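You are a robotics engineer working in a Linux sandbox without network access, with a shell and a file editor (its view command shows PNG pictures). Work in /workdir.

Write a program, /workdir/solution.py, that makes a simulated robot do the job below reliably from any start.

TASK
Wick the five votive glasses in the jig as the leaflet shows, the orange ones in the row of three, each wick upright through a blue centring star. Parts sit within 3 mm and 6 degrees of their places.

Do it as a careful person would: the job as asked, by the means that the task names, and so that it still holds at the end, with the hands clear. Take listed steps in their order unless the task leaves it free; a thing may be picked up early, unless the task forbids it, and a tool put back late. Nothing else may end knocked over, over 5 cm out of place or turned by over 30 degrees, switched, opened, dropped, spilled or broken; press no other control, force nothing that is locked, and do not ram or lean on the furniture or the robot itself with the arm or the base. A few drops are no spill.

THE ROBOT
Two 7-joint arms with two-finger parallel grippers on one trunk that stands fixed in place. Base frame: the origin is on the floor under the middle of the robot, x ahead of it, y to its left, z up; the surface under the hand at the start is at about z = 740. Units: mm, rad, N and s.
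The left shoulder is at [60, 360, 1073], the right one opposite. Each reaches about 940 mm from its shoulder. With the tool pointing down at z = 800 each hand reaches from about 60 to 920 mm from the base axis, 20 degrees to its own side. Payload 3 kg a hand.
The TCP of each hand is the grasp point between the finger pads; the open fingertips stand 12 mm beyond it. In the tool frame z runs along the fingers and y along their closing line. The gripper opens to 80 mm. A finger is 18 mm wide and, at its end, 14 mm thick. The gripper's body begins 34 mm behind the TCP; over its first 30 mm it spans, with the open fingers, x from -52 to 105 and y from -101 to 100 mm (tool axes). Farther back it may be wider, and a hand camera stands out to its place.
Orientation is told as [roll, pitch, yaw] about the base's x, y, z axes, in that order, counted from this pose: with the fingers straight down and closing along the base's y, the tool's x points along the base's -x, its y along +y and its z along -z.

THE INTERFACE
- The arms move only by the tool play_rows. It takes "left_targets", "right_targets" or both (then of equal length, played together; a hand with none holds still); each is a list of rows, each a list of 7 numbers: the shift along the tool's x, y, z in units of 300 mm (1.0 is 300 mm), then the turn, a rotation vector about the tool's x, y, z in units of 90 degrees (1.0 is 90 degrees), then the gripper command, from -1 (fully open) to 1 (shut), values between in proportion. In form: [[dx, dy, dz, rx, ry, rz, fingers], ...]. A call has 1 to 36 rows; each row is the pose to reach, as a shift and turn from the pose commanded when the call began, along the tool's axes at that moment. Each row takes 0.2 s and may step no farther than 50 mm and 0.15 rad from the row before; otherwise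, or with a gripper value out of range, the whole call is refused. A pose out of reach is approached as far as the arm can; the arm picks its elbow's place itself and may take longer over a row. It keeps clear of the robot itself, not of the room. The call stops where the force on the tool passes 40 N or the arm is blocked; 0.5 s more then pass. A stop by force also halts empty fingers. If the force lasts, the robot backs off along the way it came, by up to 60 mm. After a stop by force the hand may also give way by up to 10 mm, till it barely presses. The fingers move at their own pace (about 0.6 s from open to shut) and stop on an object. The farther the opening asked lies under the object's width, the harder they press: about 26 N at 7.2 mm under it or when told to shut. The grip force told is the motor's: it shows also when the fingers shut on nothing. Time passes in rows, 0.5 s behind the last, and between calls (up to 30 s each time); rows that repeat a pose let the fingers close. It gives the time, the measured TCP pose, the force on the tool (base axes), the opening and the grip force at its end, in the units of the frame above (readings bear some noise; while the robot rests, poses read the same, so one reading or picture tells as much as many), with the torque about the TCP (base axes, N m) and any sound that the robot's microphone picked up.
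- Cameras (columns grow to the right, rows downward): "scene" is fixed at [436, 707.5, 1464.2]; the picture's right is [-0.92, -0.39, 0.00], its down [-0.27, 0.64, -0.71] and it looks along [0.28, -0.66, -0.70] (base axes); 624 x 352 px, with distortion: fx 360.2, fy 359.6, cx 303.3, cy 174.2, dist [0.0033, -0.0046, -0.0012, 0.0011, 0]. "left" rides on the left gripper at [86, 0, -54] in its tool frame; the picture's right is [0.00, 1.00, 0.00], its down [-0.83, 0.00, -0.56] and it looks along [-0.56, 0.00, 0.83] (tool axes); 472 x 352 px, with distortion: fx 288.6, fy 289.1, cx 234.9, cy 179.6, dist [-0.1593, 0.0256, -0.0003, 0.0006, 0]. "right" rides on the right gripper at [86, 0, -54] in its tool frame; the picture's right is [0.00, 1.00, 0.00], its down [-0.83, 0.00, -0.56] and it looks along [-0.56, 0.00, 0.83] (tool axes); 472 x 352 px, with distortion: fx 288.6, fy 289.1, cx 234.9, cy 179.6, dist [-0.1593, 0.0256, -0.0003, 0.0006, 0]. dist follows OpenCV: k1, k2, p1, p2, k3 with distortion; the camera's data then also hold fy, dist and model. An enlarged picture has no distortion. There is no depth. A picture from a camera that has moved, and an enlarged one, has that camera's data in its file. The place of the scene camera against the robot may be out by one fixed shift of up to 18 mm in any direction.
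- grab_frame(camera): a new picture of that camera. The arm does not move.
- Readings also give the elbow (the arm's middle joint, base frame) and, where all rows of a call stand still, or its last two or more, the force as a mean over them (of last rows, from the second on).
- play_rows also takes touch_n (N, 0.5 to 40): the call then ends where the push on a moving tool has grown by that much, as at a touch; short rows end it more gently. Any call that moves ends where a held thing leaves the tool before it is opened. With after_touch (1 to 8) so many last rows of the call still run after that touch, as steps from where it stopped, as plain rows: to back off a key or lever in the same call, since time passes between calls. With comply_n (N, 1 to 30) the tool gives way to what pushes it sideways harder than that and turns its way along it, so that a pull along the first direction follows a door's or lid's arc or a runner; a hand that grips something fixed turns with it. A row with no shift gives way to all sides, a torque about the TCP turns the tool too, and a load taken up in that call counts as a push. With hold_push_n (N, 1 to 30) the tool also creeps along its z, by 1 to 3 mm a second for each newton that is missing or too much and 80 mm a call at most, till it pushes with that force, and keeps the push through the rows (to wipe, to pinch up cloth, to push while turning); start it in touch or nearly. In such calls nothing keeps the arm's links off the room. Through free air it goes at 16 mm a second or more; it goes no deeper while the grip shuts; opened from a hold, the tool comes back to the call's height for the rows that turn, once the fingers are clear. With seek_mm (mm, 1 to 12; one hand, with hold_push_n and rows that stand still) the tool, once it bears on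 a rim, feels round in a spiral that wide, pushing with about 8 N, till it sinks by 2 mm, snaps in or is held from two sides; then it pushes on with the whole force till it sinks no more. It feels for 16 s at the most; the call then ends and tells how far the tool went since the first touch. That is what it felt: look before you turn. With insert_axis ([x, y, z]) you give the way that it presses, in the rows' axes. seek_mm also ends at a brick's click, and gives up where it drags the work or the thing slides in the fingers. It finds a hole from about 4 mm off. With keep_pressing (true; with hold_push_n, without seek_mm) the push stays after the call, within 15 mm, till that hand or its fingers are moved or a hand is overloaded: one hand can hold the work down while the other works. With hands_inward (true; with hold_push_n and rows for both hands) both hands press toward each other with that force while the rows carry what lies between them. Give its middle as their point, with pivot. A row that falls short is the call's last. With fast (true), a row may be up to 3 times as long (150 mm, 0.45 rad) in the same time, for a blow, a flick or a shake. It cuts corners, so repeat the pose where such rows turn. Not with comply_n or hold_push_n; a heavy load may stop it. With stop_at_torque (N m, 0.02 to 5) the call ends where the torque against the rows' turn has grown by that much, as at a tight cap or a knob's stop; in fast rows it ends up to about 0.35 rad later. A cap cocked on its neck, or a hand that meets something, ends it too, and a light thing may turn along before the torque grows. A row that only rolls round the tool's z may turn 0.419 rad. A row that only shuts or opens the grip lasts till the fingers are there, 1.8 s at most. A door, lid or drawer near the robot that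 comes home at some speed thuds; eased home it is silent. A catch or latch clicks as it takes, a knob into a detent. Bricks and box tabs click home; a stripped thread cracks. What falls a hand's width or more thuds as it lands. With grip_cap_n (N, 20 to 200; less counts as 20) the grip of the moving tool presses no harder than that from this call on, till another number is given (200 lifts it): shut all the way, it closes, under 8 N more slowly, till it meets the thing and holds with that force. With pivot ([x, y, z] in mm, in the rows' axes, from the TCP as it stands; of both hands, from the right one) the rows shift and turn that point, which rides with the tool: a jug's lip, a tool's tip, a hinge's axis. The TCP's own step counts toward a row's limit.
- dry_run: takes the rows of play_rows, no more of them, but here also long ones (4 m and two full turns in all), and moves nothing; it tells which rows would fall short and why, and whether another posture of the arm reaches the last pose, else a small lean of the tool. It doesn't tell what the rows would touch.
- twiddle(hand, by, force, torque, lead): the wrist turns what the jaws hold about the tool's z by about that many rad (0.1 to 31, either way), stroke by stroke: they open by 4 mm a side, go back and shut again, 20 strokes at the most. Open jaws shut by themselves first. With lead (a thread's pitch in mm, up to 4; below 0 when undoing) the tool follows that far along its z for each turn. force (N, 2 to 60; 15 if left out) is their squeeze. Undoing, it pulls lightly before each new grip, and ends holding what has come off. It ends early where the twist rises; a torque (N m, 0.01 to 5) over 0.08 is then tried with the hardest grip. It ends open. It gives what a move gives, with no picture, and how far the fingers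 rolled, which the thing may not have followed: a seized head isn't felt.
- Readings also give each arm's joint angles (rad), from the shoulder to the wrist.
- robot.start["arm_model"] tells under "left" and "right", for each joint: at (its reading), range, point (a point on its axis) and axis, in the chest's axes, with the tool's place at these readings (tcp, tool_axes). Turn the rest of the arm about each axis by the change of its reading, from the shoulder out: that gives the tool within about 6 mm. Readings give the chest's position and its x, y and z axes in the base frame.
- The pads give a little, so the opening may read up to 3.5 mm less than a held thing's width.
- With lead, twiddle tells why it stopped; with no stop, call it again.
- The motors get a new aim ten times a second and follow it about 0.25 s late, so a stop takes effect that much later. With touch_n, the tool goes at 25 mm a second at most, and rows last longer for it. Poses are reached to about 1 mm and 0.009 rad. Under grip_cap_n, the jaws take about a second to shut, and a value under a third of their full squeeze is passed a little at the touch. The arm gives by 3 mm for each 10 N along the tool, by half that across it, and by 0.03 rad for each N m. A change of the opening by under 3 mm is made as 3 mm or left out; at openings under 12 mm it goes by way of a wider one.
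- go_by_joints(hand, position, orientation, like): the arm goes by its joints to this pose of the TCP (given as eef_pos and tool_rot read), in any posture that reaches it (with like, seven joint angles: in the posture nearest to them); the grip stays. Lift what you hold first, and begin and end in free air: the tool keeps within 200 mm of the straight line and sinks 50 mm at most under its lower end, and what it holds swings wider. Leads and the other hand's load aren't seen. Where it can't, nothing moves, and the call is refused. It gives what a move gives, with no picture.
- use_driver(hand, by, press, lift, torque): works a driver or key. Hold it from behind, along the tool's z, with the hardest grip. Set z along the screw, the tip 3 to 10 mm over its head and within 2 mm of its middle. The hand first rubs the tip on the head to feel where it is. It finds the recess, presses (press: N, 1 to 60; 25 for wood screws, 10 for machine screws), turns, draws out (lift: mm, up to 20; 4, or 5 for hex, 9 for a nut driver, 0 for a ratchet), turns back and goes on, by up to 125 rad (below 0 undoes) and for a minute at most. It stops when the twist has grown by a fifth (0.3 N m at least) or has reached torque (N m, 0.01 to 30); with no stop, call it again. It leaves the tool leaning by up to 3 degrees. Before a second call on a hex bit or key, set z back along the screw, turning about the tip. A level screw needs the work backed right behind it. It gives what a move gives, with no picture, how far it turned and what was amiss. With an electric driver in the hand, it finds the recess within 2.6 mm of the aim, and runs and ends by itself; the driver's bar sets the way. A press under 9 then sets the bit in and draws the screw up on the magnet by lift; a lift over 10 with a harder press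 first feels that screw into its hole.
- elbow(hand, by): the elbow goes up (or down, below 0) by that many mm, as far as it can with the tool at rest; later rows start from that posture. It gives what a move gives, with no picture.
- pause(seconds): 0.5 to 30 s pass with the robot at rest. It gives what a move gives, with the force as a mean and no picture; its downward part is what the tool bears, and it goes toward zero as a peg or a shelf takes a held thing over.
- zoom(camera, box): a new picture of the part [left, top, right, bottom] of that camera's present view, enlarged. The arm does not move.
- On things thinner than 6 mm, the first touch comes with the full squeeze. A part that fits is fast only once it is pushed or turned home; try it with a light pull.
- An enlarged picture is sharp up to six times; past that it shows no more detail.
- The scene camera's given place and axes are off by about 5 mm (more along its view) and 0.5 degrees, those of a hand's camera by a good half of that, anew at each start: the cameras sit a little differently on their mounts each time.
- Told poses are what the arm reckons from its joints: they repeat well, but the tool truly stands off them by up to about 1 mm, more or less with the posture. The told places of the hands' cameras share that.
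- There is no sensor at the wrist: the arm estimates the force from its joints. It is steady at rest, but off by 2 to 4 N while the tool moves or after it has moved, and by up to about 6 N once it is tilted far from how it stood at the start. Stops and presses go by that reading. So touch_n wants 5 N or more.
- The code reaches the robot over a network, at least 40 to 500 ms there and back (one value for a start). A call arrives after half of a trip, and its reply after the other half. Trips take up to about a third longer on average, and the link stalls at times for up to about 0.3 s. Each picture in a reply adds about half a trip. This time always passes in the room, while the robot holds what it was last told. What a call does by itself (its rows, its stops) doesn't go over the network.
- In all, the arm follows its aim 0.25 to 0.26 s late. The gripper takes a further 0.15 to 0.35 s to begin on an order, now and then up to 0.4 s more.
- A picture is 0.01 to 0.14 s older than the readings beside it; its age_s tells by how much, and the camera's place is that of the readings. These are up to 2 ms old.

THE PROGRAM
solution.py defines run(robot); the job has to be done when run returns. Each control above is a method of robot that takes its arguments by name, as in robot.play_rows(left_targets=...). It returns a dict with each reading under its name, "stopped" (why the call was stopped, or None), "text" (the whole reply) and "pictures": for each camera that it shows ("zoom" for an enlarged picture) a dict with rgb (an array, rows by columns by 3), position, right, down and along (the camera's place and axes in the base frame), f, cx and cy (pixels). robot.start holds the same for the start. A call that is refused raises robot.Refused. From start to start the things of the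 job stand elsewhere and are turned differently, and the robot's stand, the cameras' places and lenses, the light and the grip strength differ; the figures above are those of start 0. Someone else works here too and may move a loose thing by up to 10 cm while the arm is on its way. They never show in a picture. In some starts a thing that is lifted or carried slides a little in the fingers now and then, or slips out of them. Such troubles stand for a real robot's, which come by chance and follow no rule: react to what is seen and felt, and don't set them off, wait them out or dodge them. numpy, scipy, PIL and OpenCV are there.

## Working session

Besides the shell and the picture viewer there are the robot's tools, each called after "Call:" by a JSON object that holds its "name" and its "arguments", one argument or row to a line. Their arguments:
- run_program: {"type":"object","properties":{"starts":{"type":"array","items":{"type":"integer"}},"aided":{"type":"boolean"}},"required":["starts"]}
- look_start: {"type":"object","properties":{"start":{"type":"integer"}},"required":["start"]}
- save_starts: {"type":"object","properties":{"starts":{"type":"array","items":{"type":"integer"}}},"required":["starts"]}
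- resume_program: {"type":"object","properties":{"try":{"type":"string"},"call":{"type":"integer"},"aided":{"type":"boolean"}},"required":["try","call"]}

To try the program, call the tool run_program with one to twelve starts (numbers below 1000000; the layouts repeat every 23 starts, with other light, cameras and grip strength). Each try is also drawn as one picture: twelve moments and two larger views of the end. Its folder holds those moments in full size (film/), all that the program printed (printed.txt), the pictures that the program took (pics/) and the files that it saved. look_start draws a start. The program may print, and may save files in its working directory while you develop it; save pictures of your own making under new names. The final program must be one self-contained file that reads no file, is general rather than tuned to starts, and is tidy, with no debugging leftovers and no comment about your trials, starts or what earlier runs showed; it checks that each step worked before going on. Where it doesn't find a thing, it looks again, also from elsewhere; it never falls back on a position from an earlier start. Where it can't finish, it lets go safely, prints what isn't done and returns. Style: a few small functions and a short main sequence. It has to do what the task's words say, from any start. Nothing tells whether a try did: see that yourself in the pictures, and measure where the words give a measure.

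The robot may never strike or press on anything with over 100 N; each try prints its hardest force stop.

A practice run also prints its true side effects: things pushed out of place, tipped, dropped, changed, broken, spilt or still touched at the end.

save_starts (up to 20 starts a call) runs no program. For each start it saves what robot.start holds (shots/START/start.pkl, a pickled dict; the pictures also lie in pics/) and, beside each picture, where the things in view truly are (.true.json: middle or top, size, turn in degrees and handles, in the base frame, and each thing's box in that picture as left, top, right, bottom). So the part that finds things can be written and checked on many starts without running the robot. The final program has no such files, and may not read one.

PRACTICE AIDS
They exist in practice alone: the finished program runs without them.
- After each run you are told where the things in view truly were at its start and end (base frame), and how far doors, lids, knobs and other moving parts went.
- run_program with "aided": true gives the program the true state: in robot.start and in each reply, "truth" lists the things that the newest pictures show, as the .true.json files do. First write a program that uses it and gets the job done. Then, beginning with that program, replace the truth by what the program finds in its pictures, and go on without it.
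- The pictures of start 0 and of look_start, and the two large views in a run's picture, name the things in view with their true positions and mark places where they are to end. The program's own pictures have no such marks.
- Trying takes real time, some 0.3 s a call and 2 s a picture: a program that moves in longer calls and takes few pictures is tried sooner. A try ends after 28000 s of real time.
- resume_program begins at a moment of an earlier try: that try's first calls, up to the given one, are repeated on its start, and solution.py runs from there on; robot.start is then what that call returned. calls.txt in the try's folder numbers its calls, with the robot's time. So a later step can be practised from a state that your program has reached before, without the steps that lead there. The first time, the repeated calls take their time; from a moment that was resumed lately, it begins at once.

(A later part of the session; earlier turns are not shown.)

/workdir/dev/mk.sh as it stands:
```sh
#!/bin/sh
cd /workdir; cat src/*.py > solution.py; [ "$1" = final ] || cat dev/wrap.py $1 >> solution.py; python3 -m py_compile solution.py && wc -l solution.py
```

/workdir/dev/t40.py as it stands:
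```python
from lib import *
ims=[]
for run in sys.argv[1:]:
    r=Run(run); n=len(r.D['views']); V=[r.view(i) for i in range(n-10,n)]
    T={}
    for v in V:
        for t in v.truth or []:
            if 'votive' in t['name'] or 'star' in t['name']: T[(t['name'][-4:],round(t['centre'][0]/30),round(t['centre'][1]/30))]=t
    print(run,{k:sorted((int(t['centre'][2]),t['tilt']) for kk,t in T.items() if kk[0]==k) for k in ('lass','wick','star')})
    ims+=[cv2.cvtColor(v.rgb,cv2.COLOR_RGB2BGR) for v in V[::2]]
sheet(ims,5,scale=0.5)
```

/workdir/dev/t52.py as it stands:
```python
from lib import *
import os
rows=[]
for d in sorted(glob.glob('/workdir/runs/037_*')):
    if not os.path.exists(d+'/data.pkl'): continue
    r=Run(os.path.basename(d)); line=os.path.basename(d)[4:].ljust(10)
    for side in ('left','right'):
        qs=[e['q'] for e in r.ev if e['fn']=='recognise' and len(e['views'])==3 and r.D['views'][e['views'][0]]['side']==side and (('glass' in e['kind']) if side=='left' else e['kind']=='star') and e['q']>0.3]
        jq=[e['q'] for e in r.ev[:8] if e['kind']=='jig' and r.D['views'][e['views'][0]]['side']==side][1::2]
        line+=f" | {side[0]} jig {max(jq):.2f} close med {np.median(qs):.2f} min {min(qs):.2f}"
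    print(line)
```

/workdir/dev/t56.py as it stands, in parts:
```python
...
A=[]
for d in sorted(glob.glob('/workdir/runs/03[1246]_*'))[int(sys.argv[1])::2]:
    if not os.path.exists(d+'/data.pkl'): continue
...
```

Call:
{"name": "run_program", "arguments": {
  "starts": [7004,103,8001,8003,8005,8007,8009,8011,8013,8015,8017,8002],
  "aided": true
}}

```text
start 7004: the program ran to its end; ended at 1068 s after 640 calls; force stops 0; side effects: none; picture: runs/037_start7004/film.png
truly, at the start (base frame, mm): wicking jig middle [628.0, 65.0, 755.0], turned -90.0 degrees; votive glass middle [766.0, 280.0, 784.0], turned -174.0 degrees; votive wick middle [758.0, -133.0, 792.0], turned 90.0 degrees; wick centring star middle [696.0, -138.0, 765.0], turned 143.0 degrees; votive glass middle [700.0, 495.0, 777.0], turned -139.0 degrees; votive wick middle [758.0, -179.0, 792.0], turned 90.0 degrees; wick centring star middle [687.0, -226.0, 765.0], turned 78.0 degrees; votive glass middle [680.0, 333.0, 784.0], turned 151.0 degrees; votive wick middle [758.0, -225.0, 792.0], turned 90.0 degrees; wick centring star middle [695.0, -306.0, 765.0], turned -1.0 degrees; votive glass middle [759.0, 366.0, 784.0], turned 114.0 degrees; votive wick middle [758.0, -271.0, 792.0], turned 90.0 degrees; wick centring star middle [463.0, -98.0, 750.0], turned 153.0 degrees; votive glass middle [443.0, 277.0, 765.0], turned -91.0 degrees; votive wick middle [758.0, -317.0, 792.0], turned 90.0 degrees; wick centring star middle [584.0, -265.0, 764.0], turned -90.0 degrees
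truly, at the end (base frame, mm): wicking jig middle [628.0, 65.0, 755.0], turned -90.0 degrees; votive glass middle [664.0, 65.0, 786.0], turned -112.0 degrees; votive wick middle [664.0, 65.0, 803.0], turned 101.0 degrees; wick centring star middle [586.0, 13.0, 820.0], turned 150.0 degrees; votive glass middle [664.0, -29.0, 786.0], turned -171.0 degrees; votive wick middle [589.0, 18.0, 803.0], turned 102.0 degrees; wick centring star middle [661.0, -34.0, 820.0], turned 150.0 degrees; votive glass middle [664.0, 159.0, 786.0], turned 120.0 degrees; votive wick middle [664.0, -29.0, 803.0], turned 109.0 degrees; wick centring star middle [585.0, 117.0, 820.0], turned 30.0 degrees; votive glass middle [588.0, 18.0, 786.0], turned 17.0 degrees; votive wick middle [588.0, 112.0, 803.0], turned 121.0 degrees; wick centring star middle [662.0, 165.0, 820.0], turned 30.0 degrees; votive glass middle [588.0, 112.0, 786.0], turned -164.0 degrees; votive wick middle [664.0, 160.0, 803.0], turned 87.0 degrees; wick centring star middle [661.0, 69.0, 820.0], turned 30.0 degrees

start 103: the program ran to its end; ended at 1212 s after 653 calls; force stops 0; side effects: none; picture: runs/037_start103/film.png
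truly, at the start (base frame, mm): wicking jig middle [728.0, 65.0, 755.0], turned -90.0 degrees; votive glass middle [782.0, 326.0, 784.0], turned 87.0 degrees; votive wick middle [858.0, -133.0, 792.0], turned 90.0 degrees; wick centring star middle [760.0, -128.0, 764.0], turned 89.0 degrees; votive glass middle [842.0, 432.0, 784.0], turned -89.0 degrees; votive wick middle [858.0, -179.0, 792.0], turned 90.0 degrees; wick centring star middle [783.0, -218.0, 764.0], turned 115.0 degrees; votive glass middle [726.0, 249.0, 784.0], turned -168.0 degrees; votive wick middle [858.0, -225.0, 792.0], turned 90.0 degrees; wick centring star middle [774.0, -300.0, 764.0], turned -90.0 degrees; votive glass middle [742.0, 407.0, 784.0], turned -38.0 degrees; votive wick middle [858.0, -271.0, 792.0], turned 90.0 degrees; wick centring star middle [681.0, -263.0, 764.0], turned -36.0 degrees; votive glass middle [574.0, 272.0, 770.0], turned -165.0 degrees; votive wick middle [858.0, -317.0, 792.0], turned 90.0 degrees; wick centring star middle [602.0, -98.0, 750.0], turned -171.0 degrees
truly, at the end (base frame, mm): wicking jig middle [728.0, 65.0, 755.0], turned -90.0 degrees; votive glass middle [764.0, 65.0, 786.0], turned 102.0 degrees; wick centring star middle [762.0, -24.0, 820.0], turned 30.0 degrees; votive glass middle [764.0, -29.0, 786.0], turned -109.0 degrees; votive wick middle [764.0, 66.0, 803.0], turned 111.0 degrees; wick centring star middle [685.0, 15.0, 820.0], turned 150.0 degrees; votive glass middle [764.0, 159.0, 786.0], turned -162.0 degrees; votive wick middle [688.0, 19.0, 803.0], turned 147.0 degrees; wick centring star middle [694.0, 113.0, 820.0], turned -90.0 degrees; votive glass middle [688.0, 19.0, 786.0], turned -85.0 degrees;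 votive wick middle [688.0, 113.0, 803.0], turned 121.0 degrees; wick centring star middle [770.0, 66.0, 820.0], turned -90.0 degrees; votive glass middle [688.0, 112.0, 786.0], turned 176.0 degrees; votive wick middle [764.0, -28.0, 803.0], turned 119.0 degrees; wick centring star middle [761.0, 164.0, 820.0], turned 30.0 degrees; wick board middle [758.0, -225.0, 747.0], turned -90.0 degrees

start 8001: the program ran to its end; ended at 1171 s after 671 calls; force stops 0; side effects: none; picture: runs/037_start8001/film.png
truly, at the start (base frame, mm): wicking jig middle [604.0, 75.0, 755.0], turned -16.0 degrees; votive glass middle [758.0, 353.0, 784.0], turned -69.0 degrees; votive wick middle [758.0, -133.0, 792.0], turned 90.0 degrees; wick centring star middle [677.0, -152.0, 764.0], turned 28.0 degrees; votive glass middle [680.0, 494.0, 777.0], turned 73.0 degrees; votive wick middle [758.0, -179.0, 792.0], turned 90.0 degrees; wick centring star middle [674.0, -225.0, 765.0], turned -90.0 degrees; votive glass middle [659.0, 331.0, 784.0], turned 6.0 degrees; votive wick middle [758.0, -225.0, 792.0], turned 90.0 degrees; wick centring star middle [674.0, -300.0, 764.0], turned -90.0 degrees; votive glass middle [597.0, 499.0, 777.0], turned 164.0 degrees; votive wick middle [758.0, -271.0, 792.0], turned 90.0 degrees; wick centring star middle [581.0, -122.0, 763.0], turned -166.0 degrees; votive glass middle [505.0, 380.0, 784.0], turned 78.0 degrees; votive wick middle [758.0, -317.0, 792.0], turned 90.0 degrees; wick centring star middle [584.0, -265.0, 764.0], turned -90.0 degrees
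truly, at the end (base frame, mm): wicking jig middle [604.0, 75.0, 755.0], turned -16.0 degrees; votive glass middle [614.0, 110.0, 786.0], turned -139.0 degrees; votive wick middle [524.0, 136.0, 803.0], turned 112.0 degrees; wick centring star middle [608.0, 108.0, 820.0], turned 104.0 degrees; votive glass middle [704.0, 84.0, 786.0], turned 39.0 degrees; votive wick middle [704.0, 84.0, 803.0], turned 79.0 degrees; wick centring star middle [706.0, 89.0, 820.0], turned -16.0 degrees; votive glass middle [524.0, 136.0, 786.0], turned -9.0 degrees; votive wick middle [614.0, 110.0, 803.0], turned 127.0 degrees; wick centring star middle [550.0, 56.0, 820.0], turned -16.0 degrees; votive glass middle [638.0, 24.0, 786.0], turned 165.0 degrees; votive wick middle [548.0, 50.0, 803.0], turned 123.0 degrees; wick centring star middle [642.0, 20.0, 820.0], turned -136.0 degrees; votive glass middle [548.0, 50.0, 786.0], turned -5.0 degrees; votive wick middle [638.0, 23.0, 803.0], turned 120.0 degrees; wick centring star middle [526.0, 141.0, 820.0], turned -16.0 degrees

start 8003: the program ran to its end; ended at 1372 s after 706 calls; force stops 0; side effects: none; picture: runs/037_start8003/film.png
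truly, at the start (base frame, mm): wicking jig middle [678.0, 115.0, 755.0], turned -90.0 degrees; votive glass middle [817.0, 346.0, 784.0], turned -159.0 degrees; votive wick middle [808.0, -83.0, 792.0], turned 90.0 degrees; wick centring star middle [723.0, -100.0, 764.0], turned -90.0 degrees; votive glass middle [816.0, 432.0, 784.0], turned -106.0 degrees; votive wick middle [808.0, -129.0, 792.0], turned 90.0 degrees; wick centring star middle [666.0, -169.0, 764.0], turned -91.0 degrees; votive glass middle [738.0, 338.0, 784.0], turned -86.0 degrees; votive wick middle [808.0, -175.0, 792.0], turned 90.0 degrees; wick centring star middle [741.0, -201.0, 765.0], turned 67.0 degrees; votive glass middle [716.0, 516.0, 784.0], turned -102.0 degrees; votive wick middle [808.0, -221.0, 792.0], turned 90.0 degrees; wick centring star middle [619.0, -81.0, 763.0], turned 127.0 degrees; votive glass middle [520.0, 421.0, 765.0], turned -89.0 degrees; votive wick middle [808.0, -267.0, 792.0], turned 90.0 degrees; wick centring star middle [635.0, -245.0, 764.0], turned -118.0 degrees
truly, at the end (base frame, mm): wicking jig middle [678.0, 115.0, 755.0], turned -90.0 degrees; votive glass middle [714.0, 116.0, 786.0], turned -90.0 degrees; votive wick middle [714.0, 209.0, 803.0], turned 58.0 degrees; wick centring star middle [645.0, 162.0, 820.0], turned -91.0 degrees; votive glass middle [714.0, 21.0, 786.0], turned -153.0 degrees; votive wick middle [713.0, 115.0, 803.0], turned 96.0 degrees; wick centring star middle [711.0, 111.0, 820.0], turned 150.0 degrees; votive glass middle [714.0, 209.0, 786.0], turned -107.0 degrees; votive wick middle [714.0, 22.0, 803.0], turned 94.0 degrees; wick centring star middle [636.0, 64.0, 820.0], turned 150.0 degrees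; votive glass middle [638.0, 68.0, 786.0], turned -156.0 degrees; votive wick middle [639.0, 163.0, 803.0], turned 94.0 degrees; wick centring star middle [711.0, 26.0, 820.0], turned 29.0 degrees; votive glass middle [638.0, 162.0, 786.0], turned 86.0 degrees; votive wick middle [639.0, 68.0, 803.0], turned 139.0 degrees; wick centring star middle [711.0, 205.0, 820.0], turned 150.0 degrees

start 8005: the program ran to its end; ended at 1274 s after 665 calls; force stops 0; side effects: none; picture: runs/037_start8005/film.png
truly, at the start (base frame, mm): wicking jig middle [656.0, 122.0, 755.0], turned -7.0 degrees; votive glass middle [808.0, 323.0, 784.0], turned 8.0 degrees; votive wick middle [808.0, -83.0, 792.0], turned 90.0 degrees; wick centring star middle [745.0, -43.0, 761.0], turned -115.0 degrees; votive glass middle [739.0, 451.0, 784.0], turned -166.0 degrees; votive wick middle [808.0, -129.0, 792.0], turned 90.0 degrees; wick centring star middle [652.0, -89.0, 764.0], turned 87.0 degrees; votive glass middle [654.0, 299.0, 784.0], turned -106.0 degrees; votive wick middle [808.0, -175.0, 792.0], turned 90.0 degrees; wick centring star middle [705.0, -220.0, 765.0], turned 168.0 degrees; votive glass middle [657.0, 545.0, 777.0], turned 134.0 degrees; votive wick middle [808.0, -221.0, 792.0], turned 90.0 degrees; wick centring star middle [526.0, -48.0, 750.0], turned -1.0 degrees; votive glass middle [636.0, 428.0, 784.0], turned -115.0 degrees; votive wick middle [808.0, -267.0, 792.0], turned 90.0 degrees; wick centring star middle [634.0, -215.0, 764.0], turned -90.0 degrees
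truly, at the end (base frame, mm): wicking jig middle [656.0, 122.0, 755.0], turned -7.0 degrees; votive glass middle [754.0, 146.0, 786.0], turned -22.0 degrees; votive wick middle [605.0, 88.0, 803.0], turned 139.0 degrees; wick centring star middle [702.0, 73.0, 820.0], turned -126.0 degrees; votive glass middle [660.0, 158.0, 786.0], turned 162.0 degrees; votive wick middle [698.0, 77.0, 803.0], turned 105.0 degrees; wick centring star middle [748.0, 144.0, 820.0], turned 113.0 degrees; votive glass middle [567.0, 169.0, 786.0], turned -155.0 degrees; votive wick middle [567.0, 170.0, 803.0], turned 133.0 degrees; wick centring star middle [609.0, 84.0, 820.0], turned -127.0 degrees; votive glass middle [698.0, 77.0, 786.0], turned 138.0 degrees; votive wick middle [660.0, 157.0, 803.0], turned 116.0 degrees; wick centring star middle [562.0, 167.0, 820.0], turned 113.0 degrees; votive glass middle [605.0, 88.0, 786.0], turned -139.0 degrees; votive wick middle [753.0, 145.0, 803.0], turned 86.0 degrees; wick centring star middle [665.0, 155.0, 820.0], turned -127.0 degrees

start 8007: the program ran to its end; ended at 1573 s after 816 calls; force stops 0; side effects: none; picture: runs/037_start8007/film.png
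truly, at the start (base frame, mm): wicking jig middle [662.0, 83.0, 755.0], turned 1.0 degrees; votive glass middle [690.0, 305.0, 784.0], turned -36.0 degrees; votive wick middle [758.0, -83.0, 792.0], turned 90.0 degrees; wick centring star middle [674.0, -100.0, 764.0], turned -90.0 degrees; votive glass middle [622.0, 584.0, 765.0], turned 5.0 degrees; votive wick middle [758.0, -129.0, 792.0], turned 90.0 degrees; wick centring star middle [674.0, -175.0, 765.0], turned -90.0 degrees; votive glass middle [608.0, 225.0, 765.0], turned -174.0 degrees; votive wick middle [758.0, -175.0, 792.0], turned 90.0 degrees; wick centring star middle [674.0, -250.0, 764.0], turned -90.0 degrees; votive glass middle [603.0, 446.0, 784.0], turned -24.0 degrees; votive wick middle [758.0, -221.0, 792.0], turned 90.0 degrees; wick centring star middle [584.0, -135.0, 764.0], turned -90.0 degrees; votive glass middle [496.0, 428.0, 777.0], turned -8.0 degrees; votive wick middle [758.0, -267.0, 792.0], turned 90.0 degrees; wick centring star middle [593.0, -231.0, 764.0], turned -136.0 degrees
truly, at the end (base frame, mm): wicking jig middle [662.0, 83.0, 755.0], turned 1.0 degrees; votive glass middle [756.0, 121.0, 786.0], turned -44.0 degrees; votive wick middle [661.0, 118.0, 803.0], turned 88.0 degrees; wick centring star middle [621.0, 39.0, 820.0], turned -119.0 degrees; votive glass middle [662.0, 119.0, 786.0], turned -99.0 degrees; votive wick middle [568.0, 117.0, 803.0], turned 113.0 degrees; wick centring star middle [714.0, 42.0, 820.0], turned -119.0 degrees; votive glass middle [568.0, 118.0, 786.0], turned -154.0 degrees; votive wick middle [710.0, 44.0, 803.0], turned 88.0 degrees; wick centring star middle [760.0, 117.0, 820.0], turned -119.0 degrees; votive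 glass middle [616.0, 42.0, 786.0], turned -68.0 degrees; votive wick middle [756.0, 121.0, 803.0], turned 28.0 degrees; wick centring star middle [573.0, 114.0, 820.0], turned -120.0 degrees; votive glass middle [710.0, 45.0, 786.0], turned -99.0 degrees; votive wick middle [616.0, 42.0, 803.0], turned 120.0 degrees; wick centring star middle [661.0, 124.0, 820.0], turned 1.0 degrees

start 8009: the program ran to its end; ended at 1174 s after 628 calls; force stops 0; side effects: none; picture: runs/037_start8009/film.png
truly, at the start (base frame, mm): wicking jig middle [678.0, 115.0, 755.0], turned -90.0 degrees; votive glass middle [753.0, 419.0, 784.0], turned -167.0 degrees; votive wick middle [808.0, -83.0, 792.0], turned 90.0 degrees; wick centring star middle [723.0, -100.0, 764.0], turned -90.0 degrees; votive glass middle [721.0, 328.0, 784.0], turned 155.0 degrees; votive wick middle [808.0, -129.0, 792.0], turned 90.0 degrees; wick centring star middle [756.0, -176.0, 765.0], turned -176.0 degrees; votive glass middle [810.0, 280.0, 777.0], turned -96.0 degrees; votive wick middle [808.0, -175.0, 792.0], turned 90.0 degrees; wick centring star middle [660.0, -99.0, 764.0], turned -96.0 degrees; votive glass middle [677.0, 514.0, 784.0], turned 111.0 degrees; votive wick middle [808.0, -221.0, 792.0], turned 90.0 degrees; wick centring star middle [550.0, -57.0, 750.0], turned 54.0 degrees; votive glass middle [575.0, 414.0, 784.0], turned -126.0 degrees; votive wick middle [808.0, -267.0, 792.0], turned 90.0 degrees; wick centring star middle [634.0, -215.0, 764.0], turned -90.0 degrees
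truly, at the end (base frame, mm): wicking jig middle [678.0, 115.0, 755.0], turned -90.0 degrees; votive glass middle [714.0, 115.0, 786.0], turned 169.0 degrees; votive wick middle [713.0, 115.0, 803.0], turned 91.0 degrees; wick centring star middle [644.0, 162.0, 820.0], turned -91.0 degrees; votive glass middle [714.0, 210.0, 786.0], turned 137.0 degrees; votive wick middle [713.0, 210.0, 803.0], turned 112.0 degrees; wick centring star middle [644.0, 68.0, 820.0], turned -90.0 degrees; votive glass middle [715.0, 21.0, 786.0], turned 6.0 degrees; votive wick middle [715.0, 22.0, 803.0], turned 97.0 degrees; wick centring star middle [710.0, 119.0, 820.0], turned 30.0 degrees; votive glass middle [638.0, 68.0, 786.0], turned 71.0 degrees; votive wick middle [638.0, 68.0, 803.0], turned 142.0 degrees; wick centring star middle [710.0, 214.0, 820.0], turned 30.0 degrees; votive glass middle [638.0, 162.0, 786.0], turned -154.0 degrees; votive wick middle [638.0, 162.0, 803.0], turned 95.0 degrees; wick centring star middle [712.0, 26.0, 820.0], turned 34.0 degrees

start 8011: the program ran to its end; ended at 1100 s after 673 calls; force stops 0; side effects: none; picture: runs/037_start8011/film.png
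truly, at the start (base frame, mm): wicking jig middle [678.0, 115.0, 755.0], turned -90.0 degrees; votive glass middle [825.0, 503.0, 784.0], turned 92.0 degrees; votive wick middle [808.0, -83.0, 792.0], turned 90.0 degrees; wick centring star middle [739.0, -100.0, 764.0], turned -66.0 degrees; votive glass middle [787.0, 362.0, 784.0], turned 37.0 degrees; votive wick middle [808.0, -129.0, 792.0], turned 90.0 degrees; wick centring star middle [724.0, -175.0, 765.0], turned -90.0 degrees; votive glass middle [709.0, 298.0, 784.0], turned -84.0 degrees; votive wick middle [808.0, -175.0, 792.0], turned 90.0 degrees; wick centring star middle [724.0, -250.0, 764.0], turned -90.0 degrees; votive glass middle [750.0, 552.0, 777.0], turned -106.0 degrees; votive wick middle [808.0, -221.0, 792.0], turned 90.0 degrees; wick centring star middle [623.0, -79.0, 763.0], turned 111.0 degrees; votive glass middle [496.0, 346.0, 765.0], turned -90.0 degrees; votive wick middle [808.0, -267.0, 792.0], turned 90.0 degrees; wick centring star middle [555.0, -72.0, 755.0], turned 29.0 degrees
truly, at the end (base frame, mm): wicking jig middle [678.0, 115.0, 755.0], turned -90.0 degrees; votive glass middle [714.0, 21.0, 786.0], turned 21.0 degrees; votive wick middle [639.0, 162.0, 803.0], turned 127.0 degrees; wick centring star middle [645.0, 69.0, 820.0], turned -90.0 degrees; votive glass middle [714.0, 115.0, 786.0], turned 5.0 degrees; votive wick middle [713.0, 21.0, 803.0], turned 98.0 degrees; wick centring star middle [720.0, 21.0, 820.0], turned -90.0 degrees; votive glass middle [714.0, 210.0, 786.0], turned -90.0 degrees; votive wick middle [638.0, 68.0, 803.0], turned 147.0 degrees; wick centring star middle [711.0, 110.0, 820.0], turned 150.0 degrees; votive glass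 middle [638.0, 69.0, 786.0], turned -136.0 degrees; votive wick middle [714.0, 114.0, 803.0], turned 137.0 degrees; wick centring star middle [712.0, 204.0, 820.0], turned 151.0 degrees; votive glass middle [638.0, 162.0, 786.0], turned 75.0 degrees; votive wick middle [715.0, 209.0, 803.0], turned 136.0 degrees; wick centring star middle [644.0, 162.0, 820.0], turned -92.0 degrees

start 8013: the program ran to its end; ended at 998 s after 593 calls; force stops 0; side effects: none; picture: runs/037_start8013/film.png
truly, at the start (base frame, mm): wicking jig middle [628.0, 15.0, 755.0], turned -90.0 degrees; votive glass middle [775.0, 236.0, 784.0], turned -177.0 degrees; votive wick middle [758.0, -183.0, 792.0], turned 90.0 degrees; wick centring star middle [698.0, -241.0, 764.0], turned -60.0 degrees; votive glass middle [702.0, 403.0, 784.0], turned -111.0 degrees; votive wick middle [758.0, -229.0, 792.0], turned 90.0 degrees; wick centring star middle [810.0, -311.0, 755.0], turned -159.0 degrees; votive glass middle [676.0, 216.0, 784.0], turned 52.0 degrees; votive wick middle [758.0, -275.0, 792.0], turned 90.0 degrees; wick centring star middle [687.0, -327.0, 764.0], turned 50.0 degrees; votive glass middle [705.0, 327.0, 784.0], turned 101.0 degrees; votive wick middle [758.0, -321.0, 792.0], turned 90.0 degrees; wick centring star middle [563.0, -296.0, 764.0], turned 81.0 degrees; votive glass middle [569.0, 263.0, 784.0], turned 23.0 degrees; votive wick middle [758.0, -367.0, 792.0], turned 90.0 degrees; wick centring star middle [467.0, -174.0, 750.0], turned 20.0 degrees
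truly, at the end (base frame, mm): wicking jig middle [628.0, 15.0, 755.0], turned -90.0 degrees; votive glass middle [664.0, -78.0, 786.0], turned 112.0 degrees; votive wick middle [588.0, 62.0, 803.0], turned 123.0 degrees; wick centring star middle [595.0, 62.0, 820.0], turned -90.0 degrees; votive glass middle [664.0, 16.0, 786.0], turned -140.0 degrees; votive wick middle [664.0, -79.0, 803.0], turned 102.0 degrees; wick centring star middle [593.0, -30.0, 820.0], turned -90.0 degrees; votive glass middle [664.0, 109.0, 786.0], turned 55.0 degrees; votive wick middle [665.0, 109.0, 803.0], turned 98.0 degrees; wick centring star middle [662.0, -74.0, 820.0], turned 30.0 degrees; votive glass middle [588.0, -31.0, 786.0], turned 68.0 degrees; votive wick middle [588.0, -31.0, 803.0], turned 123.0 degrees; wick centring star middle [662.0, 11.0, 820.0], turned 154.0 degrees; votive glass middle [588.0, 62.0, 786.0], turned -2.0 degrees; votive wick middle [664.0, 15.0, 803.0], turned 113.0 degrees; wick board middle [658.0, -275.0, 747.0], turned -90.0 degrees

start 8015: the program ran to its end; ended at 1283 s after 704 calls; force stops 0; side effects: none; picture: runs/037_start8015/film.png
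truly, at the start (base frame, mm): wicking jig middle [728.0, 65.0, 755.0], turned -90.0 degrees; votive glass middle [782.0, 326.0, 784.0], turned 87.0 degrees; votive wick middle [858.0, -133.0, 792.0], turned 90.0 degrees; wick centring star middle [760.0, -128.0, 764.0], turned 89.0 degrees; votive glass middle [842.0, 432.0, 784.0], turned -89.0 degrees; votive wick middle [858.0, -179.0, 792.0], turned 90.0 degrees; wick centring star middle [783.0, -218.0, 764.0], turned 115.0 degrees; votive glass middle [726.0, 249.0, 784.0], turned -168.0 degrees; votive wick middle [858.0, -225.0, 792.0], turned 90.0 degrees; wick centring star middle [774.0, -300.0, 764.0], turned -90.0 degrees; votive glass middle [742.0, 407.0, 784.0], turned -38.0 degrees; votive wick middle [858.0, -271.0, 792.0], turned 90.0 degrees; wick centring star middle [681.0, -263.0, 764.0], turned -36.0 degrees; votive glass middle [574.0, 272.0, 770.0], turned -165.0 degrees; votive wick middle [858.0, -317.0, 792.0], turned 90.0 degrees; wick centring star middle [602.0, -98.0, 750.0], turned -171.0 degrees
truly, at the end (base frame, mm): wicking jig middle [728.0, 65.0, 755.0], turned -90.0 degrees; votive glass middle [764.0, 65.0, 786.0], turned 98.0 degrees; votive wick middle [764.0, 65.0, 803.0], turned 115.0 degrees; wick centring star middle [761.0, -24.0, 820.0], turned 30.0 degrees; votive glass middle [764.0, -29.0, 786.0], turned -108.0 degrees; votive wick middle [765.0, -29.0, 803.0], turned 140.0 degrees; wick centring star middle [685.0, 14.0, 820.0], turned 150.0 degrees; votive glass middle [763.0, 159.0, 786.0], turned 176.0 degrees; votive wick middle [763.0, 159.0, 803.0], turned 87.0 degrees; wick centring star middle [694.0, 112.0, 820.0], turned -90.0 degrees; votive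 glass middle [688.0, 19.0, 786.0], turned -81.0 degrees; votive wick middle [688.0, 19.0, 803.0], turned 155.0 degrees; wick centring star middle [769.0, 64.0, 820.0], turned -91.0 degrees; votive glass middle [687.0, 112.0, 786.0], turned 176.0 degrees; votive wick middle [688.0, 112.0, 803.0], turned 128.0 degrees; wick centring star middle [761.0, 164.0, 820.0], turned 30.0 degrees

start 8017: the program ran to its end; ended at 1381 s after 751 calls; force stops 0; side effects: none; picture: runs/037_start8017/film.png
truly, at the start (base frame, mm): wicking jig middle [629.0, 144.0, 755.0], turned 7.0 degrees; votive glass middle [683.0, 366.0, 784.0], turned 128.0 degrees; votive wick middle [758.0, -83.0, 792.0], turned 90.0 degrees; wick centring star middle [608.0, -62.0, 762.0], turned 92.0 degrees; votive glass middle [612.0, 592.0, 765.0], turned -3.0 degrees; votive wick middle [758.0, -129.0, 792.0], turned 90.0 degrees; wick centring star middle [687.0, -134.0, 765.0], turned -160.0 degrees; votive glass middle [783.0, 430.0, 784.0], turned 92.0 degrees; votive wick middle [758.0, -175.0, 792.0], turned 90.0 degrees; wick centring star middle [674.0, -250.0, 764.0], turned -90.0 degrees; votive glass middle [683.0, 546.0, 777.0], turned -4.0 degrees; votive wick middle [758.0, -221.0, 792.0], turned 90.0 degrees; wick centring star middle [469.0, -42.0, 750.0], turned -40.0 degrees; votive glass middle [471.0, 326.0, 770.0], turned -179.0 degrees; votive wick middle [758.0, -267.0, 792.0], turned 90.0 degrees; wick centring star middle [577.0, -192.0, 764.0], turned 106.0 degrees
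truly, at the end (base frame, mm): wicking jig middle [629.0, 144.0, 755.0], turned 7.0 degrees; votive glass middle [625.0, 180.0, 786.0], turned 106.0 degrees; votive wick middle [718.0, 190.0, 803.0], turned 56.0 degrees; wick centring star middle [677.0, 107.0, 820.0], turned 128.0 degrees; votive glass middle [532.0, 168.0, 786.0], turned 99.0 degrees; votive wick middle [588.0, 99.0, 803.0], turned 105.0 degrees; wick centring star middle [594.0, 96.0, 820.0], turned -113.0 degrees; votive glass middle [718.0, 191.0, 786.0], turned 28.0 degrees; votive wick middle [532.0, 168.0, 803.0], turned 121.0 degrees; wick centring star middle [723.0, 188.0, 820.0], turned -113.0 degrees; votive glass middle [681.0, 110.0, 786.0], turned 2.0 degrees; votive wick middle [625.0, 180.0, 803.0], turned 94.0 degrees; wick centring star middle [531.0, 173.0, 820.0], turned 7.0 degrees; votive glass middle [588.0, 99.0, 786.0], turned 107.0 degrees; votive wick middle [681.0, 110.0, 803.0], turned 91.0 degrees; wick centring star middle [625.0, 186.0, 820.0], turned 2.0 degrees

start 8002: the program ran to its end; ended at 999 s after 570 calls; force stops 0; side effects: none; picture: runs/037_start8002/film.png
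truly, at the start (base frame, mm): wicking jig middle [678.0, 65.0, 755.0], turned -90.0 degrees; votive glass middle [823.0, 255.0, 784.0], turned 104.0 degrees; votive wick middle [808.0, -133.0, 792.0], turned 90.0 degrees; wick centring star middle [711.0, -125.0, 764.0], turned 66.0 degrees; votive glass middle [676.0, 375.0, 784.0], turned 156.0 degrees; votive wick middle [808.0, -179.0, 792.0], turned 90.0 degrees; wick centring star middle [732.0, -220.0, 765.0], turned 8.0 degrees; votive glass middle [744.0, 280.0, 784.0], turned 102.0 degrees; votive wick middle [808.0, -225.0, 792.0], turned 90.0 degrees; wick centring star middle [724.0, -300.0, 764.0], turned -90.0 degrees; votive glass middle [691.0, 498.0, 777.0], turned -155.0 degrees; votive wick middle [808.0, -271.0, 792.0], turned 90.0 degrees; wick centring star middle [634.0, -185.0, 764.0], turned -90.0 degrees; votive glass middle [538.0, 367.0, 776.0], turned 137.0 degrees; votive wick middle [808.0, -317.0, 792.0], turned 90.0 degrees; wick centring star middle [634.0, -265.0, 764.0], turned -90.0 degrees
truly, at the end (base frame, mm): wicking jig middle [678.0, 65.0, 755.0], turned -90.0 degrees; votive glass middle [715.0, -29.0, 786.0], turned 57.0 degrees; votive wick middle [714.0, 159.0, 803.0], turned 90.0 degrees; wick centring star middle [712.0, -24.0, 820.0], turned 30.0 degrees; votive glass middle [714.0, 159.0, 786.0], turned 143.0 degrees; votive wick middle [637.0, 112.0, 803.0], turned 149.0 degrees; wick centring star middle [636.0, 24.0, 820.0], turned 30.0 degrees; votive glass middle [715.0, 65.0, 786.0], turned 78.0 degrees; votive wick middle [639.0, 18.0, 803.0], turned 142.0 degrees; wick centring star middle [643.0, 111.0, 820.0], turned -90.0 degrees; votive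 glass middle [638.0, 19.0, 786.0], turned -152.0 degrees; votive wick middle [715.0, -29.0, 803.0], turned 105.0 degrees; wick centring star middle [711.0, 155.0, 820.0], turned 150.0 degrees; votive glass middle [638.0, 112.0, 786.0], turned 3.0 degrees; votive wick middle [715.0, 66.0, 803.0], turned 74.0 degrees; wick centring star middle [721.0, 65.0, 820.0], turned -91.0 degrees
```

```bash
cd /workdir; for d in runs/037_*; do n=$(basename $d); echo "== $n: $(grep -h 'PRINT\|CRASH' $d/log.txt | sed 's/ [0-9]*s\] PRINT/]/' | tr '\n' '|' | cut -c1-260)"; done; sed -i 's/03\[1246\]_/037_/' dev/t52.py; python3 dev/t52.py; python3 dev/t40.py 037_start103 037_start8013
```

```text
== 037_start103: [653] All five glasses are wicked.|
== 037_start7004: [640] All five glasses are wicked.|
== 037_start8001: [173] the orange glass has been moved|[671] All five glasses are wicked.|
== 037_start8002: [570] All five glasses are wicked.|
== 037_start8003: [483] the star has slipped out of the fingers|[706] All five glasses are wicked.|
== 037_start8005: [99] the orange glass has slipped out of the fingers|[665] All five glasses are wicked.|
== 037_start8007: [516] the star has slipped out of the fingers|[592] the star has slipped out of the fingers|[816] All five glasses are wicked.|
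== 037_start8009: [628] All five glasses are wicked.|
== 037_start8011: [673] All five glasses are wicked.|
== 037_start8013: [593] All five glasses are wicked.|
== 037_start8015: [110] the orange glass has been moved|[704] All five glasses are wicked.|
== 037_start8017: [367] the wick has slipped out of the fingers|[751] All five glasses are wicked.|
start103   | l jig 0.91 close med 0.96 min 0.84 | r jig 0.89 close med 0.96 min 0.89
start7004  | l jig 0.88 close med 0.93 min 0.57 | r jig 0.89 close med 0.96 min 0.92
start8001  | l jig 0.95 close med 0.92 min 0.86 | r jig 0.92 close med 0.97 min 0.95
start8002  | l jig 0.85 close med 0.94 min 0.52 | r jig 0.92 close med 0.98 min 0.94
start8003  | l jig 0.89 close med 0.93 min 0.71 | r jig 0.91 close med 0.96 min 0.88
start8005  | l jig 0.92 close med 0.92 min 0.71 | r jig 0.95 close med 0.93 min 0.86
start8007  | l jig 0.89 close med 0.91 min 0.84 | r jig 0.95 close med 0.97 min 0.93
start8009  | l jig 0.93 close med 0.91 min 0.72 | r jig 0.95 close med 0.97 min 0.80
start8011  | l jig 0.85 close med 0.94 min 0.35 | r jig 0.94 close med 0.97 min 0.94
start8013  | l jig 0.92 close med 0.93 min 0.64 | r jig 0.91 close med 0.96 min 0.94
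start8015  | l jig 0.91 close med 0.91 min 0.82 | r jig 0.92 close med 0.94 min 0.86
start8017  | l jig 0.94 close med 0.94 min 0.83 | r jig 0.92 close med 0.96 min 0.88
037_start103 {'lass': [(786, 0), (786, 0), (786, 0), (786, 0), (786, 0)], 'wick': [(803, 0), (803, 0), (803, 0), (803, 0), (803, 1)], 'star': [(820, 0), (820, 0), (820, 0), (820, 0), (820, 0)]}
037_start8013 {'lass': [(786, 0), (786, 0), (786, 0), (786, 0), (786, 0)], 'wick': [(803, 0), (803, 0), (803, 1), (803, 1), (803, 1)], 'star': [(820, 0), (820, 0), (820, 0), (820, 0), (820, 0)]}
```

```bash
cd /workdir; grep -v "   \. " runs/037_start8017/log.txt | grep -i "star" | tail -42 | cut -c1-175
```

```text
[573 1068s]   recognise#213 star v [147, 148, 149] [ 582.  -190.   754.5] ax[ -0.7   0.2 100. ] yaw106.1 d [ 0.3  0.3 -0.2] q0.97 err [-0.2  0.6  0.9] tilt 0.4/0 spin 0.1
[573 1068s]   fit#214 star v [147, 148, 149] [ 582.1 -189.9  754.5] ax[ -0.2  -0.1 100. ] yaw106.2 d [0. 0. 0.] q0.97 
[573 1068s]   recognise#215 star v [147, 148, 149] [ 582.1 -189.9  754.5] ax[ -0.2  -0.1 100. ] yaw106.2 d [0. 0. 0.] q0.97 err [-0.1  0.5  1. ] tilt 0.1/0 spin 0.2
[573 1068s] PICK right star 18/38 [ 582.1 -189.9  754.5] ax[ -0.2  -0.1 100. ] yaw106.2 tool [ 582. -190.  779.] ax[-12.3  12.1 -98.5] yaw-43.8 theta 10
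[575 1071s]   fit#216 star v [150] [ 582.5 -189.8  754.5] ax[ -0.2  -0.1 100. ] yaw106.2 d [0.4 0.2 0. ] q0.99 
[588 1095s]   fit#220 star v [151, 152] [624.7 180.5 810.3] ax[  1.3   1.8 100. ] yaw2.9 d [-0.   0.3  0.3] q0.90 
[598 1113s]   fit#224 star v [153, 154] [717.8 192.1 809.5] ax[16.3  0.7 98.7] yaw9.0 d [ 0.1  1.4 -0.5] q0.34 
[598 1113s]   recognise#225 star v [153, 154] [708.3 188.4 821.5] ax[74.8 30.5 58.9] yaw83.2 d [-9.5 -2.3  3.5] q0.43 err [87.6  8.1 10.9] tilt 53.9/0 spin -38.8
[607 1130s]   recognise#226 star v [155, 156, 157] [ 668.4 -249.7  754.7] ax[ -0.8  -0.2 100. ] yaw29.9 d [ 0.7  0.4 -0.1] q0.95 err [-0.3  0.3  1.3] tilt 0.5/0 spin -0.1
[607 1130s]   fit#227 star v [155, 156, 157] [ 668.5 -249.7  754.8] ax[ -0.8   0.2 100. ] yaw30.0 d [ 0.1 -0.   0. ] q0.96 
[607 1130s]   recognise#228 star v [155, 156, 157] [ 668.5 -249.7  754.7] ax[ -0.7   0.2 100. ] yaw30.0 d [ 0.1 -0.   0. ] q0.96 err [-0.2  0.3  1.3] tilt 0.4/0 spin -0.0
[607 1130s] PICK right star 18/38 [ 668.5 -249.7  754.7] ax[ -0.7   0.2 100. ] yaw30.0 tool [ 668.3 -249.7  779.2] ax[   0.7   -0.2 -100. ] yaw-120.0 theta 0
[610 1136s]   fit#229 star v [158] [ 668.5 -250.1  754.7] ax[ -0.7   0.2 100. ] yaw30.0 d [ 0.  -0.4  0. ] q0.99 
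[628 1168s]   fit#233 star v [159, 160] [719.7 191.7 810.5] ax[ -8.3 -15.9  98.4] yaw13.3 d [2.2 1.3 0.5] q0.35 
[628 1168s]   recognise#234 star v [159, 160] [709.4 191.9 815.4] ax[74.8 27.9 60.3] yaw-22.9 d [-8.2  1.5 -2.6] q0.38 
[636 1180s]   recognise#235 star v [161, 162, 163] [540.   -0.2 740. ] ax[ -0.5  -0.2 100. ] yaw45.0 d [-0.  -0.2 -0. ] q0.96 err [-0.8  0.1  0.5] tilt 0.3/0 spin 0.0
[636 1180s]   fit#236 star v [161, 162, 163] [540.2  -0.2 739.9] ax[ -1.   -0.2 100. ] yaw45.0 d [ 0.2  0.1 -0. ] q0.95 
[636 1180s]   recognise#237 star v [161, 162, 163] [540.2  -0.2 739.9] ax[ -1.   -0.2 100. ] yaw45.0 d [ 0.2  0.1 -0. ] q0.95 err [-0.7  0.2  0.5] tilt 0.6/0 spin -0.0
[636 1180s] PICK left star 18/38 [540.2  -0.2 739.9] ax[ -1.   -0.2 100. ] yaw45.0 tool [539.9  -0.2 764.4] ax[   1.     0.2 -100. ] yaw120.0 theta 0
[639 1185s]   fit#238 star v [164] [539.9  -0.1 739.9] ax[ -1.   -0.2 100. ] yaw45.0 d [-0.2  0.1  0. ] q0.99 
[652 1209s]   fit#242 star v [165, 166] [717.9 190.6 810.3] ax[  0.3  -0.3 100. ] yaw6.6 d [ 0.  -0.3  0.3] q0.92 
[661 1225s]   fit#246 star v [167, 168] [590.4 102.6 809.2] ax[-37.8  -5.4  92.4] yaw1.1 d [ 2.5  3.4 -0.8] q0.27 
[661 1225s]   recognise#247 star v [167, 168] [581.5 102.5 820.2] ax[79.9 -3.2 60. ] yaw81.3 d [-6.4  3.3  2.2] q0.43 err [-32.8 -79.9   3.7] tilt 53.1/0 spin -40.7
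[669 1238s]   recognise#248 star v [169, 170, 171] [ 685.3 -128.9  754.7] ax[  0.6  -1.3 100. ] yaw80.4 d [0.7 0.4 0.5] q0.88 err [ 0.2 -0.1  0.1] tilt 0.8/0 spin 0.4
[669 1238s]   fit#249 star v [169, 170, 171] [ 685.1 -128.7  754.8] ax[ -0.   -0.4 100. ] yaw80.1 d [-0.1  0.2  0.1] q0.97 
[669 1238s]   recognise#250 star v [169, 170, 171] [ 685.1 -128.7  754.8] ax[ -0.1  -0.4 100. ] yaw80.1 d [-0.1  0.2  0.1] q0.97 err [-0.   0.2  0.3] tilt 0.2/0 spin 0.1
[669 1238s] PICK right star 18/38 [ 685.1 -128.7  754.8] ax[ -0.1  -0.4 100. ] yaw80.1 tool [ 685.1 -128.8  779.3] ax[   0.1    0.4 -100. ] yaw-129.9 theta 0
[672 1243s]   fit#251 star v [172] [ 684.7 -129.1  754.8] ax[ -0.1  -0.4 100. ] yaw80.1 d [-0.5 -0.4  0. ] q0.98 
[685 1267s]   fit#255 star v [173, 174] [588.8  98.9 810.2] ax[ -1.1   0.  100. ] yaw6.8 d [ 0.8 -0.   0.2] q0.94 
[689 1272s]   fit#259 star v [175, 176] [678.  108.  813.7] ax[ 4.5  1.8 99.9] yaw8.4 d [-2.6 -2.1  3.7] q0.33 
[689 1272s]   recognise#260 star v [175, 176] [680.9 112.3 808.5] ax[25.8 24.8 93.4] yaw-3.3 d [ 0.2  2.1 -9.5] q0.49 err [-39.4 -67.9  -3.1] tilt 21.0/0 spin -10.3
[699 1290s]   recognise#261 star v [177, 178, 179] [612.1 -64.1 751.8] ax[12.5 24.1 96.3] yaw-28.7 d [ 0.3 -0.1  0.5] q0.96 err [0.1 0.4 0.6] tilt 15.7/15 spin -0.7
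[699 1290s]   fit#262 star v [177, 178, 179] [612.2 -64.1 751.8] ax[12.5 23.9 96.3] yaw-28.7 d [0. 0. 0.] q0.96 
[699 1290s]   recognise#263 star v [177, 178, 179] [612.2 -64.1 751.8] ax[12.4 23.9 96.3] yaw-28.7 d [0. 0. 0.] q0.96 err [0.1 0.4 0.6] tilt 15.6/15 spin -0.7
[699 1290s] PICK right star 18/38 [612.2 -64.1 751.8] ax[12.4 23.9 96.3] yaw-28.7 tool [615.2 -58.2 775.4] ax[ -0.5 -11.5 -99.3] yaw-133.6 theta 10
[703 1298s]   fit#264 star v [180] [612.3 -64.5 751.8] ax[12.4 23.9 96.3] yaw-28.7 d [ 0.1 -0.4  0. ] q0.96 
[716 1320s]   fit#268 star v [181, 182] [681.5 110.2 810.2] ax[  1.7   1.5 100. ] yaw7.3 d [0.7 0.5 0.2] q0.92 
[721 1328s]   fit#272 star v [183, 184] [531.6 167.8 810. ] ax[  0.7   1.6 100. ] yaw7.7 d [0.1 0.2 0. ] q0.92 
[725 1334s]   fit#276 star v [185, 186] [624.9 180.8 810.2] ax[  1.2   1.6 100. ] yaw2.5 d [0.2 0.3 0.2] q0.92 
[735 1352s]   fit#280 star v [187, 188] [718.  190.6 810.4] ax[  0.1  -0.8 100. ] yaw6.7 d [ 0.4 -0.2  0.4] q0.99 
[743 1367s]   fit#284 star v [189, 190] [588.3  98.7 810.7] ax[ -1.4   1.7 100. ] yaw6.6 d [ 0.7 -0.1  0.7] q0.94 
[748 1375s]   fit#288 star v [191, 192] [681.4 110.4 810.2] ax[  1.5   1.3 100. ] yaw7.6 d [0.6 0.8 0.2] q0.92 
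```

```bash
cd /workdir; for n in 8011 8002 8013; do echo "== $n"; grep -v "   \. " runs/037_start$n/log.txt | grep -B1 -A3 "recognise.*glass v \[[0-9]*, [0-9]*, [0-9]*\] .*q0\.[3-6]" | cut -c1-180 | head -14; done
```

```text
== 8011
[54 76s]   recognise#14 green glass v [0, 1, 2, 3, 4, 9] [526.3 345.1 766.6] ax[-99.9  -1.3  -3.7] yaw0.8 d [30.3  1.1 30.6] q0.64 err [ 0.3 -1.3  0.5] tilt 92.1/90
[54 76s]   recognise#15 green glass v [2, 3, 4] [749.5 537.1 751.5] ax[ 0.2 43.5 90.1] yaw89.7 d [ -1.5 -16.9   1.5] q0.56 err [-0.4 -1.8  1.5] tilt 25.8/24
[54 76s]   recognise#16 green glass v [2, 3, 4] [770.4 569.  750.3] ax[-40.5 -18.8  89.5] yaw-155.1 d [-10.6 -18.   21.3] q0.35 
[54 76s]   recognise#17 green glass v [0, 2, 3, 4] [741.5 521.2 778.7] ax[29.  95.6 -4.9] yaw-106.9 d [11.5  6.2 14.7] q0.24 
[54 76s]   recognise#18 wick v [0, 2, 5, 6, 7, 8, 9] [ 807.8 -129.4  751. ] ax[  0.3  -0.9 100. ] yaw-69.5 d [-0.2  0.6 -3. ] q0.54 err [-0.1 -0.8  0. ] tilt 0.5/0
[54 76s]   recognise#19 wick v [0, 5, 6, 7, 8] [ 808.9 -267.3  749.4] ax[ -0.    0.2 100. ] yaw98.3 d [ 0.9  0.7 -4.6] q0.75 err [ 0.9 -0.2 -1.6] tilt 0.1/0
== 8002
[54 87s]   recognise#11 orange glass v [0, 1, 2, 3, 4, 9] [676.5 375.1 753.6] ax[ -0.2  -0.2 100. ] yaw-131.7 d [  0.5   1.1 -10.4] q0.57 err [ 0.4  0.1 -0.4] tilt 0.1/0
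[54 87s]   recognise#12 orange glass v [1, 2, 3] [822.8 254.4 754.6] ax[ -0.1   1.4 100. ] yaw94.3 d [ 2.8 -2.6 -9.4] q0.52 err [-0.2 -0.2  0.6] tilt 0.8/0
[54 87s]   recognise#13 green glass v [0, 1, 2, 3, 4, 9] [548.3 366.4 748. ] ax[-32.5  -0.3  94.6] yaw-179.5 d [16.3  1.4 -2. ] q0.56 err [ 0.6 -0.7  0.4] tilt 19.0/18
[54 87s]   recognise#14 green glass v [0, 1, 2, 3, 4] [691.6 485.6 749.2] ax[ 0.8 41.7 90.9] yaw88.8 d [ -2.4 -17.4   6.2] q0.55 err [ 0.8  0.1 -0.5] tilt 24.6/24
[54 87s]   recognise#15 green glass v [0, 1, 2, 3, 4] [691.7 485.4 749.1] ax[ 0.8 41.9 90.8] yaw88.9 d [ 27.7  15.4 -14.9] q0.55 err [ 0.9 -0.1 -0.6] tilt 24.8/24
== 8013
[74 140s]   recognise#39 star v [21, 22, 23] [ 469.3 -178.2  739.9] ax[ -0.8   0.4 100. ] yaw20.4 d [-0.1  0.   0. ] q0.97 err [0.4 0.9 0.3] tilt 0.5/0 spin 0.4
[86 160s]   recognise#40 orange glass v [24, 25, 26] [774.7 237.1 753.2] ax[ -0.4   1.5 100. ] yaw106.8 d [-0.1  0.4 -1.2] q0.64 err [-0.4  1.5 -0.8] tilt 0.9/0
[86 160s]   fit#41 orange glass v [24, 25, 26] [774.7 236.6 753.2] ax[  0.1   0.1 100. ] yaw105.5 d [-0.  -0.5  0. ] q0.91 
[86 160s]   recognise#42 orange glass v [24, 25, 26] [774.7 236.6 753.3] ax[  0.1   0.  100. ] yaw21.5 d [-0.  -0.4  0.1] q0.92 err [-0.3  0.7 -0.7] tilt 0.0/0
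[86 160s] LOOSE o[775 237 784]/1 o[676 217 784]/1 o[702 404 783]/1 g[570 264 784]/1 g[706 327 785]/1 w[ 759 -274  791]/0 w[ 759 -228  792]/1 w[ 760 -320  791]/1 w[ 759 -182  792]/1
```

```bash
cd /workdir; dev/mk.sh final; awk 'length>120' solution.py | wc -l; grep -c "truth\|pickle\|wrapper" solution.py; cp solution.py dev/final_v2.py; md5sum solution.py; sed -n '/def survey/,/def map_ground/p;/def locate/,/def inspect/p' solution.py
```

```text
1258 solution.py
0
0
170fa4c9d7b8c5392ea87340d08490dd  solution.py
    def survey(self):
        """Look over the whole table with both hands, and find the jig, the boards and all loose parts."""
        views = []
        for hand in self.hands:
            poses = [Pose(np.array(place[:3], float), hand_axes(0.0, place[3])) for place in SURVEY[hand.side]]
            own = [hand.picture() for _ in self.visit(hand, poses)]
            hand.grey = table_colour(own)
            views += own
        jig, calibrated = find_slabs(views, JIG, 1)[0], []
        for hand in self.hands[::-1]:
            own = [view for view in views if view.hand is hand]
            if not hand.jig or fit(own, JIG, hand.jig, (3,), NOT_AT_ALL)[1] < 0.63:
                self.calibrate(hand, jig, own)
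                calibrated.append(hand)
        boards = [fit(views, TRAY, board, (10, 5, 2), ON_THE_LEVEL)[0] for board in find_slabs(views, TRAY, 2)]
        self.map_ground(views, sorted(boards, key=lambda board: board.p[1]))
        self.loose = []
        for kind in (*GLASSES, WICK, STAR):
            self.search(kind, views)
        for hand in calibrated:
            self.trim(hand)
        self.unsure = False

    def calibrate(self, hand, jig, views):
        """Fit the jig's place and the camera's mount together, from views all round the jig."""
        views, found = views + self.look(hand, jig.p + 30 * UP, 175, 4, 330), []
        for half_turn in (0, np.pi):
            hand.mount = hand.told_mount
            pose, _ = fit(views, JIG, jig.nudged(np.r_[np.zeros(5), half_turn]), (12, 6), ON_THE_LEVEL)
            found.append((*fit(views, JIG, pose, (8, 5, 3, 2, 1.5, 1.5), ON_THE_LEVEL, ANYHOW), hand.mount))
        pose, quality, mount = max(found, key=lambda entry: entry[1] + 0.05 * entry[0].R[:, 0] @ self.facing)
        hand.jig, hand.mount = (pose, mount) if quality > CONVINCING else (None, hand.told_mount)
        if not hand.jig:
            raise Trouble("the jig was not recognised")
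        self.facing = pose.R[:, 0]

    def trim(self, hand):
        """Finish a camera's calibration at working distance, on a glass or star on its own side."""
        for part in [part for part in self.loose if part.kind is not WICK and self.nearer(part.middle) is hand][:1]:
            self.locate(hand, replace(part))

    def map_ground(self, views, boards):
    def locate(self, hand, part):
        """Measure a loose part's pose from close by. A clear outline also trims the camera's mount sideways."""
        kind, around = part.kind, np.arange(-24, 25, 3)
        views = self.look(hand, part.middle, 45 if kind is STAR else 62, 3)
        points = part.middle + block(around, around, [-8, 0, 8])
        groups = find_stems(views, points, [part.pose.axis]) if kind is WICK else find_blobs(views, kind, points)
        pose, mount = recognise(views, kind, sum(groups[:1], [part.pose]))[0], hand.mount
        if kind is WICK or fit(views, kind, pose, (3, 1.5, 1, 1), play=SIDEWAYS)[1] < 0.85:
            hand.mount = mount
        pose, quality = recognise(views, kind, [pose])
        if quality < CONVINCING:
            raise Trouble(f"the {kind.name} is not where it was seen")
        part.pose, part.seen_by = pose, hand

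    def inspect(self, hand, slot, count):
```

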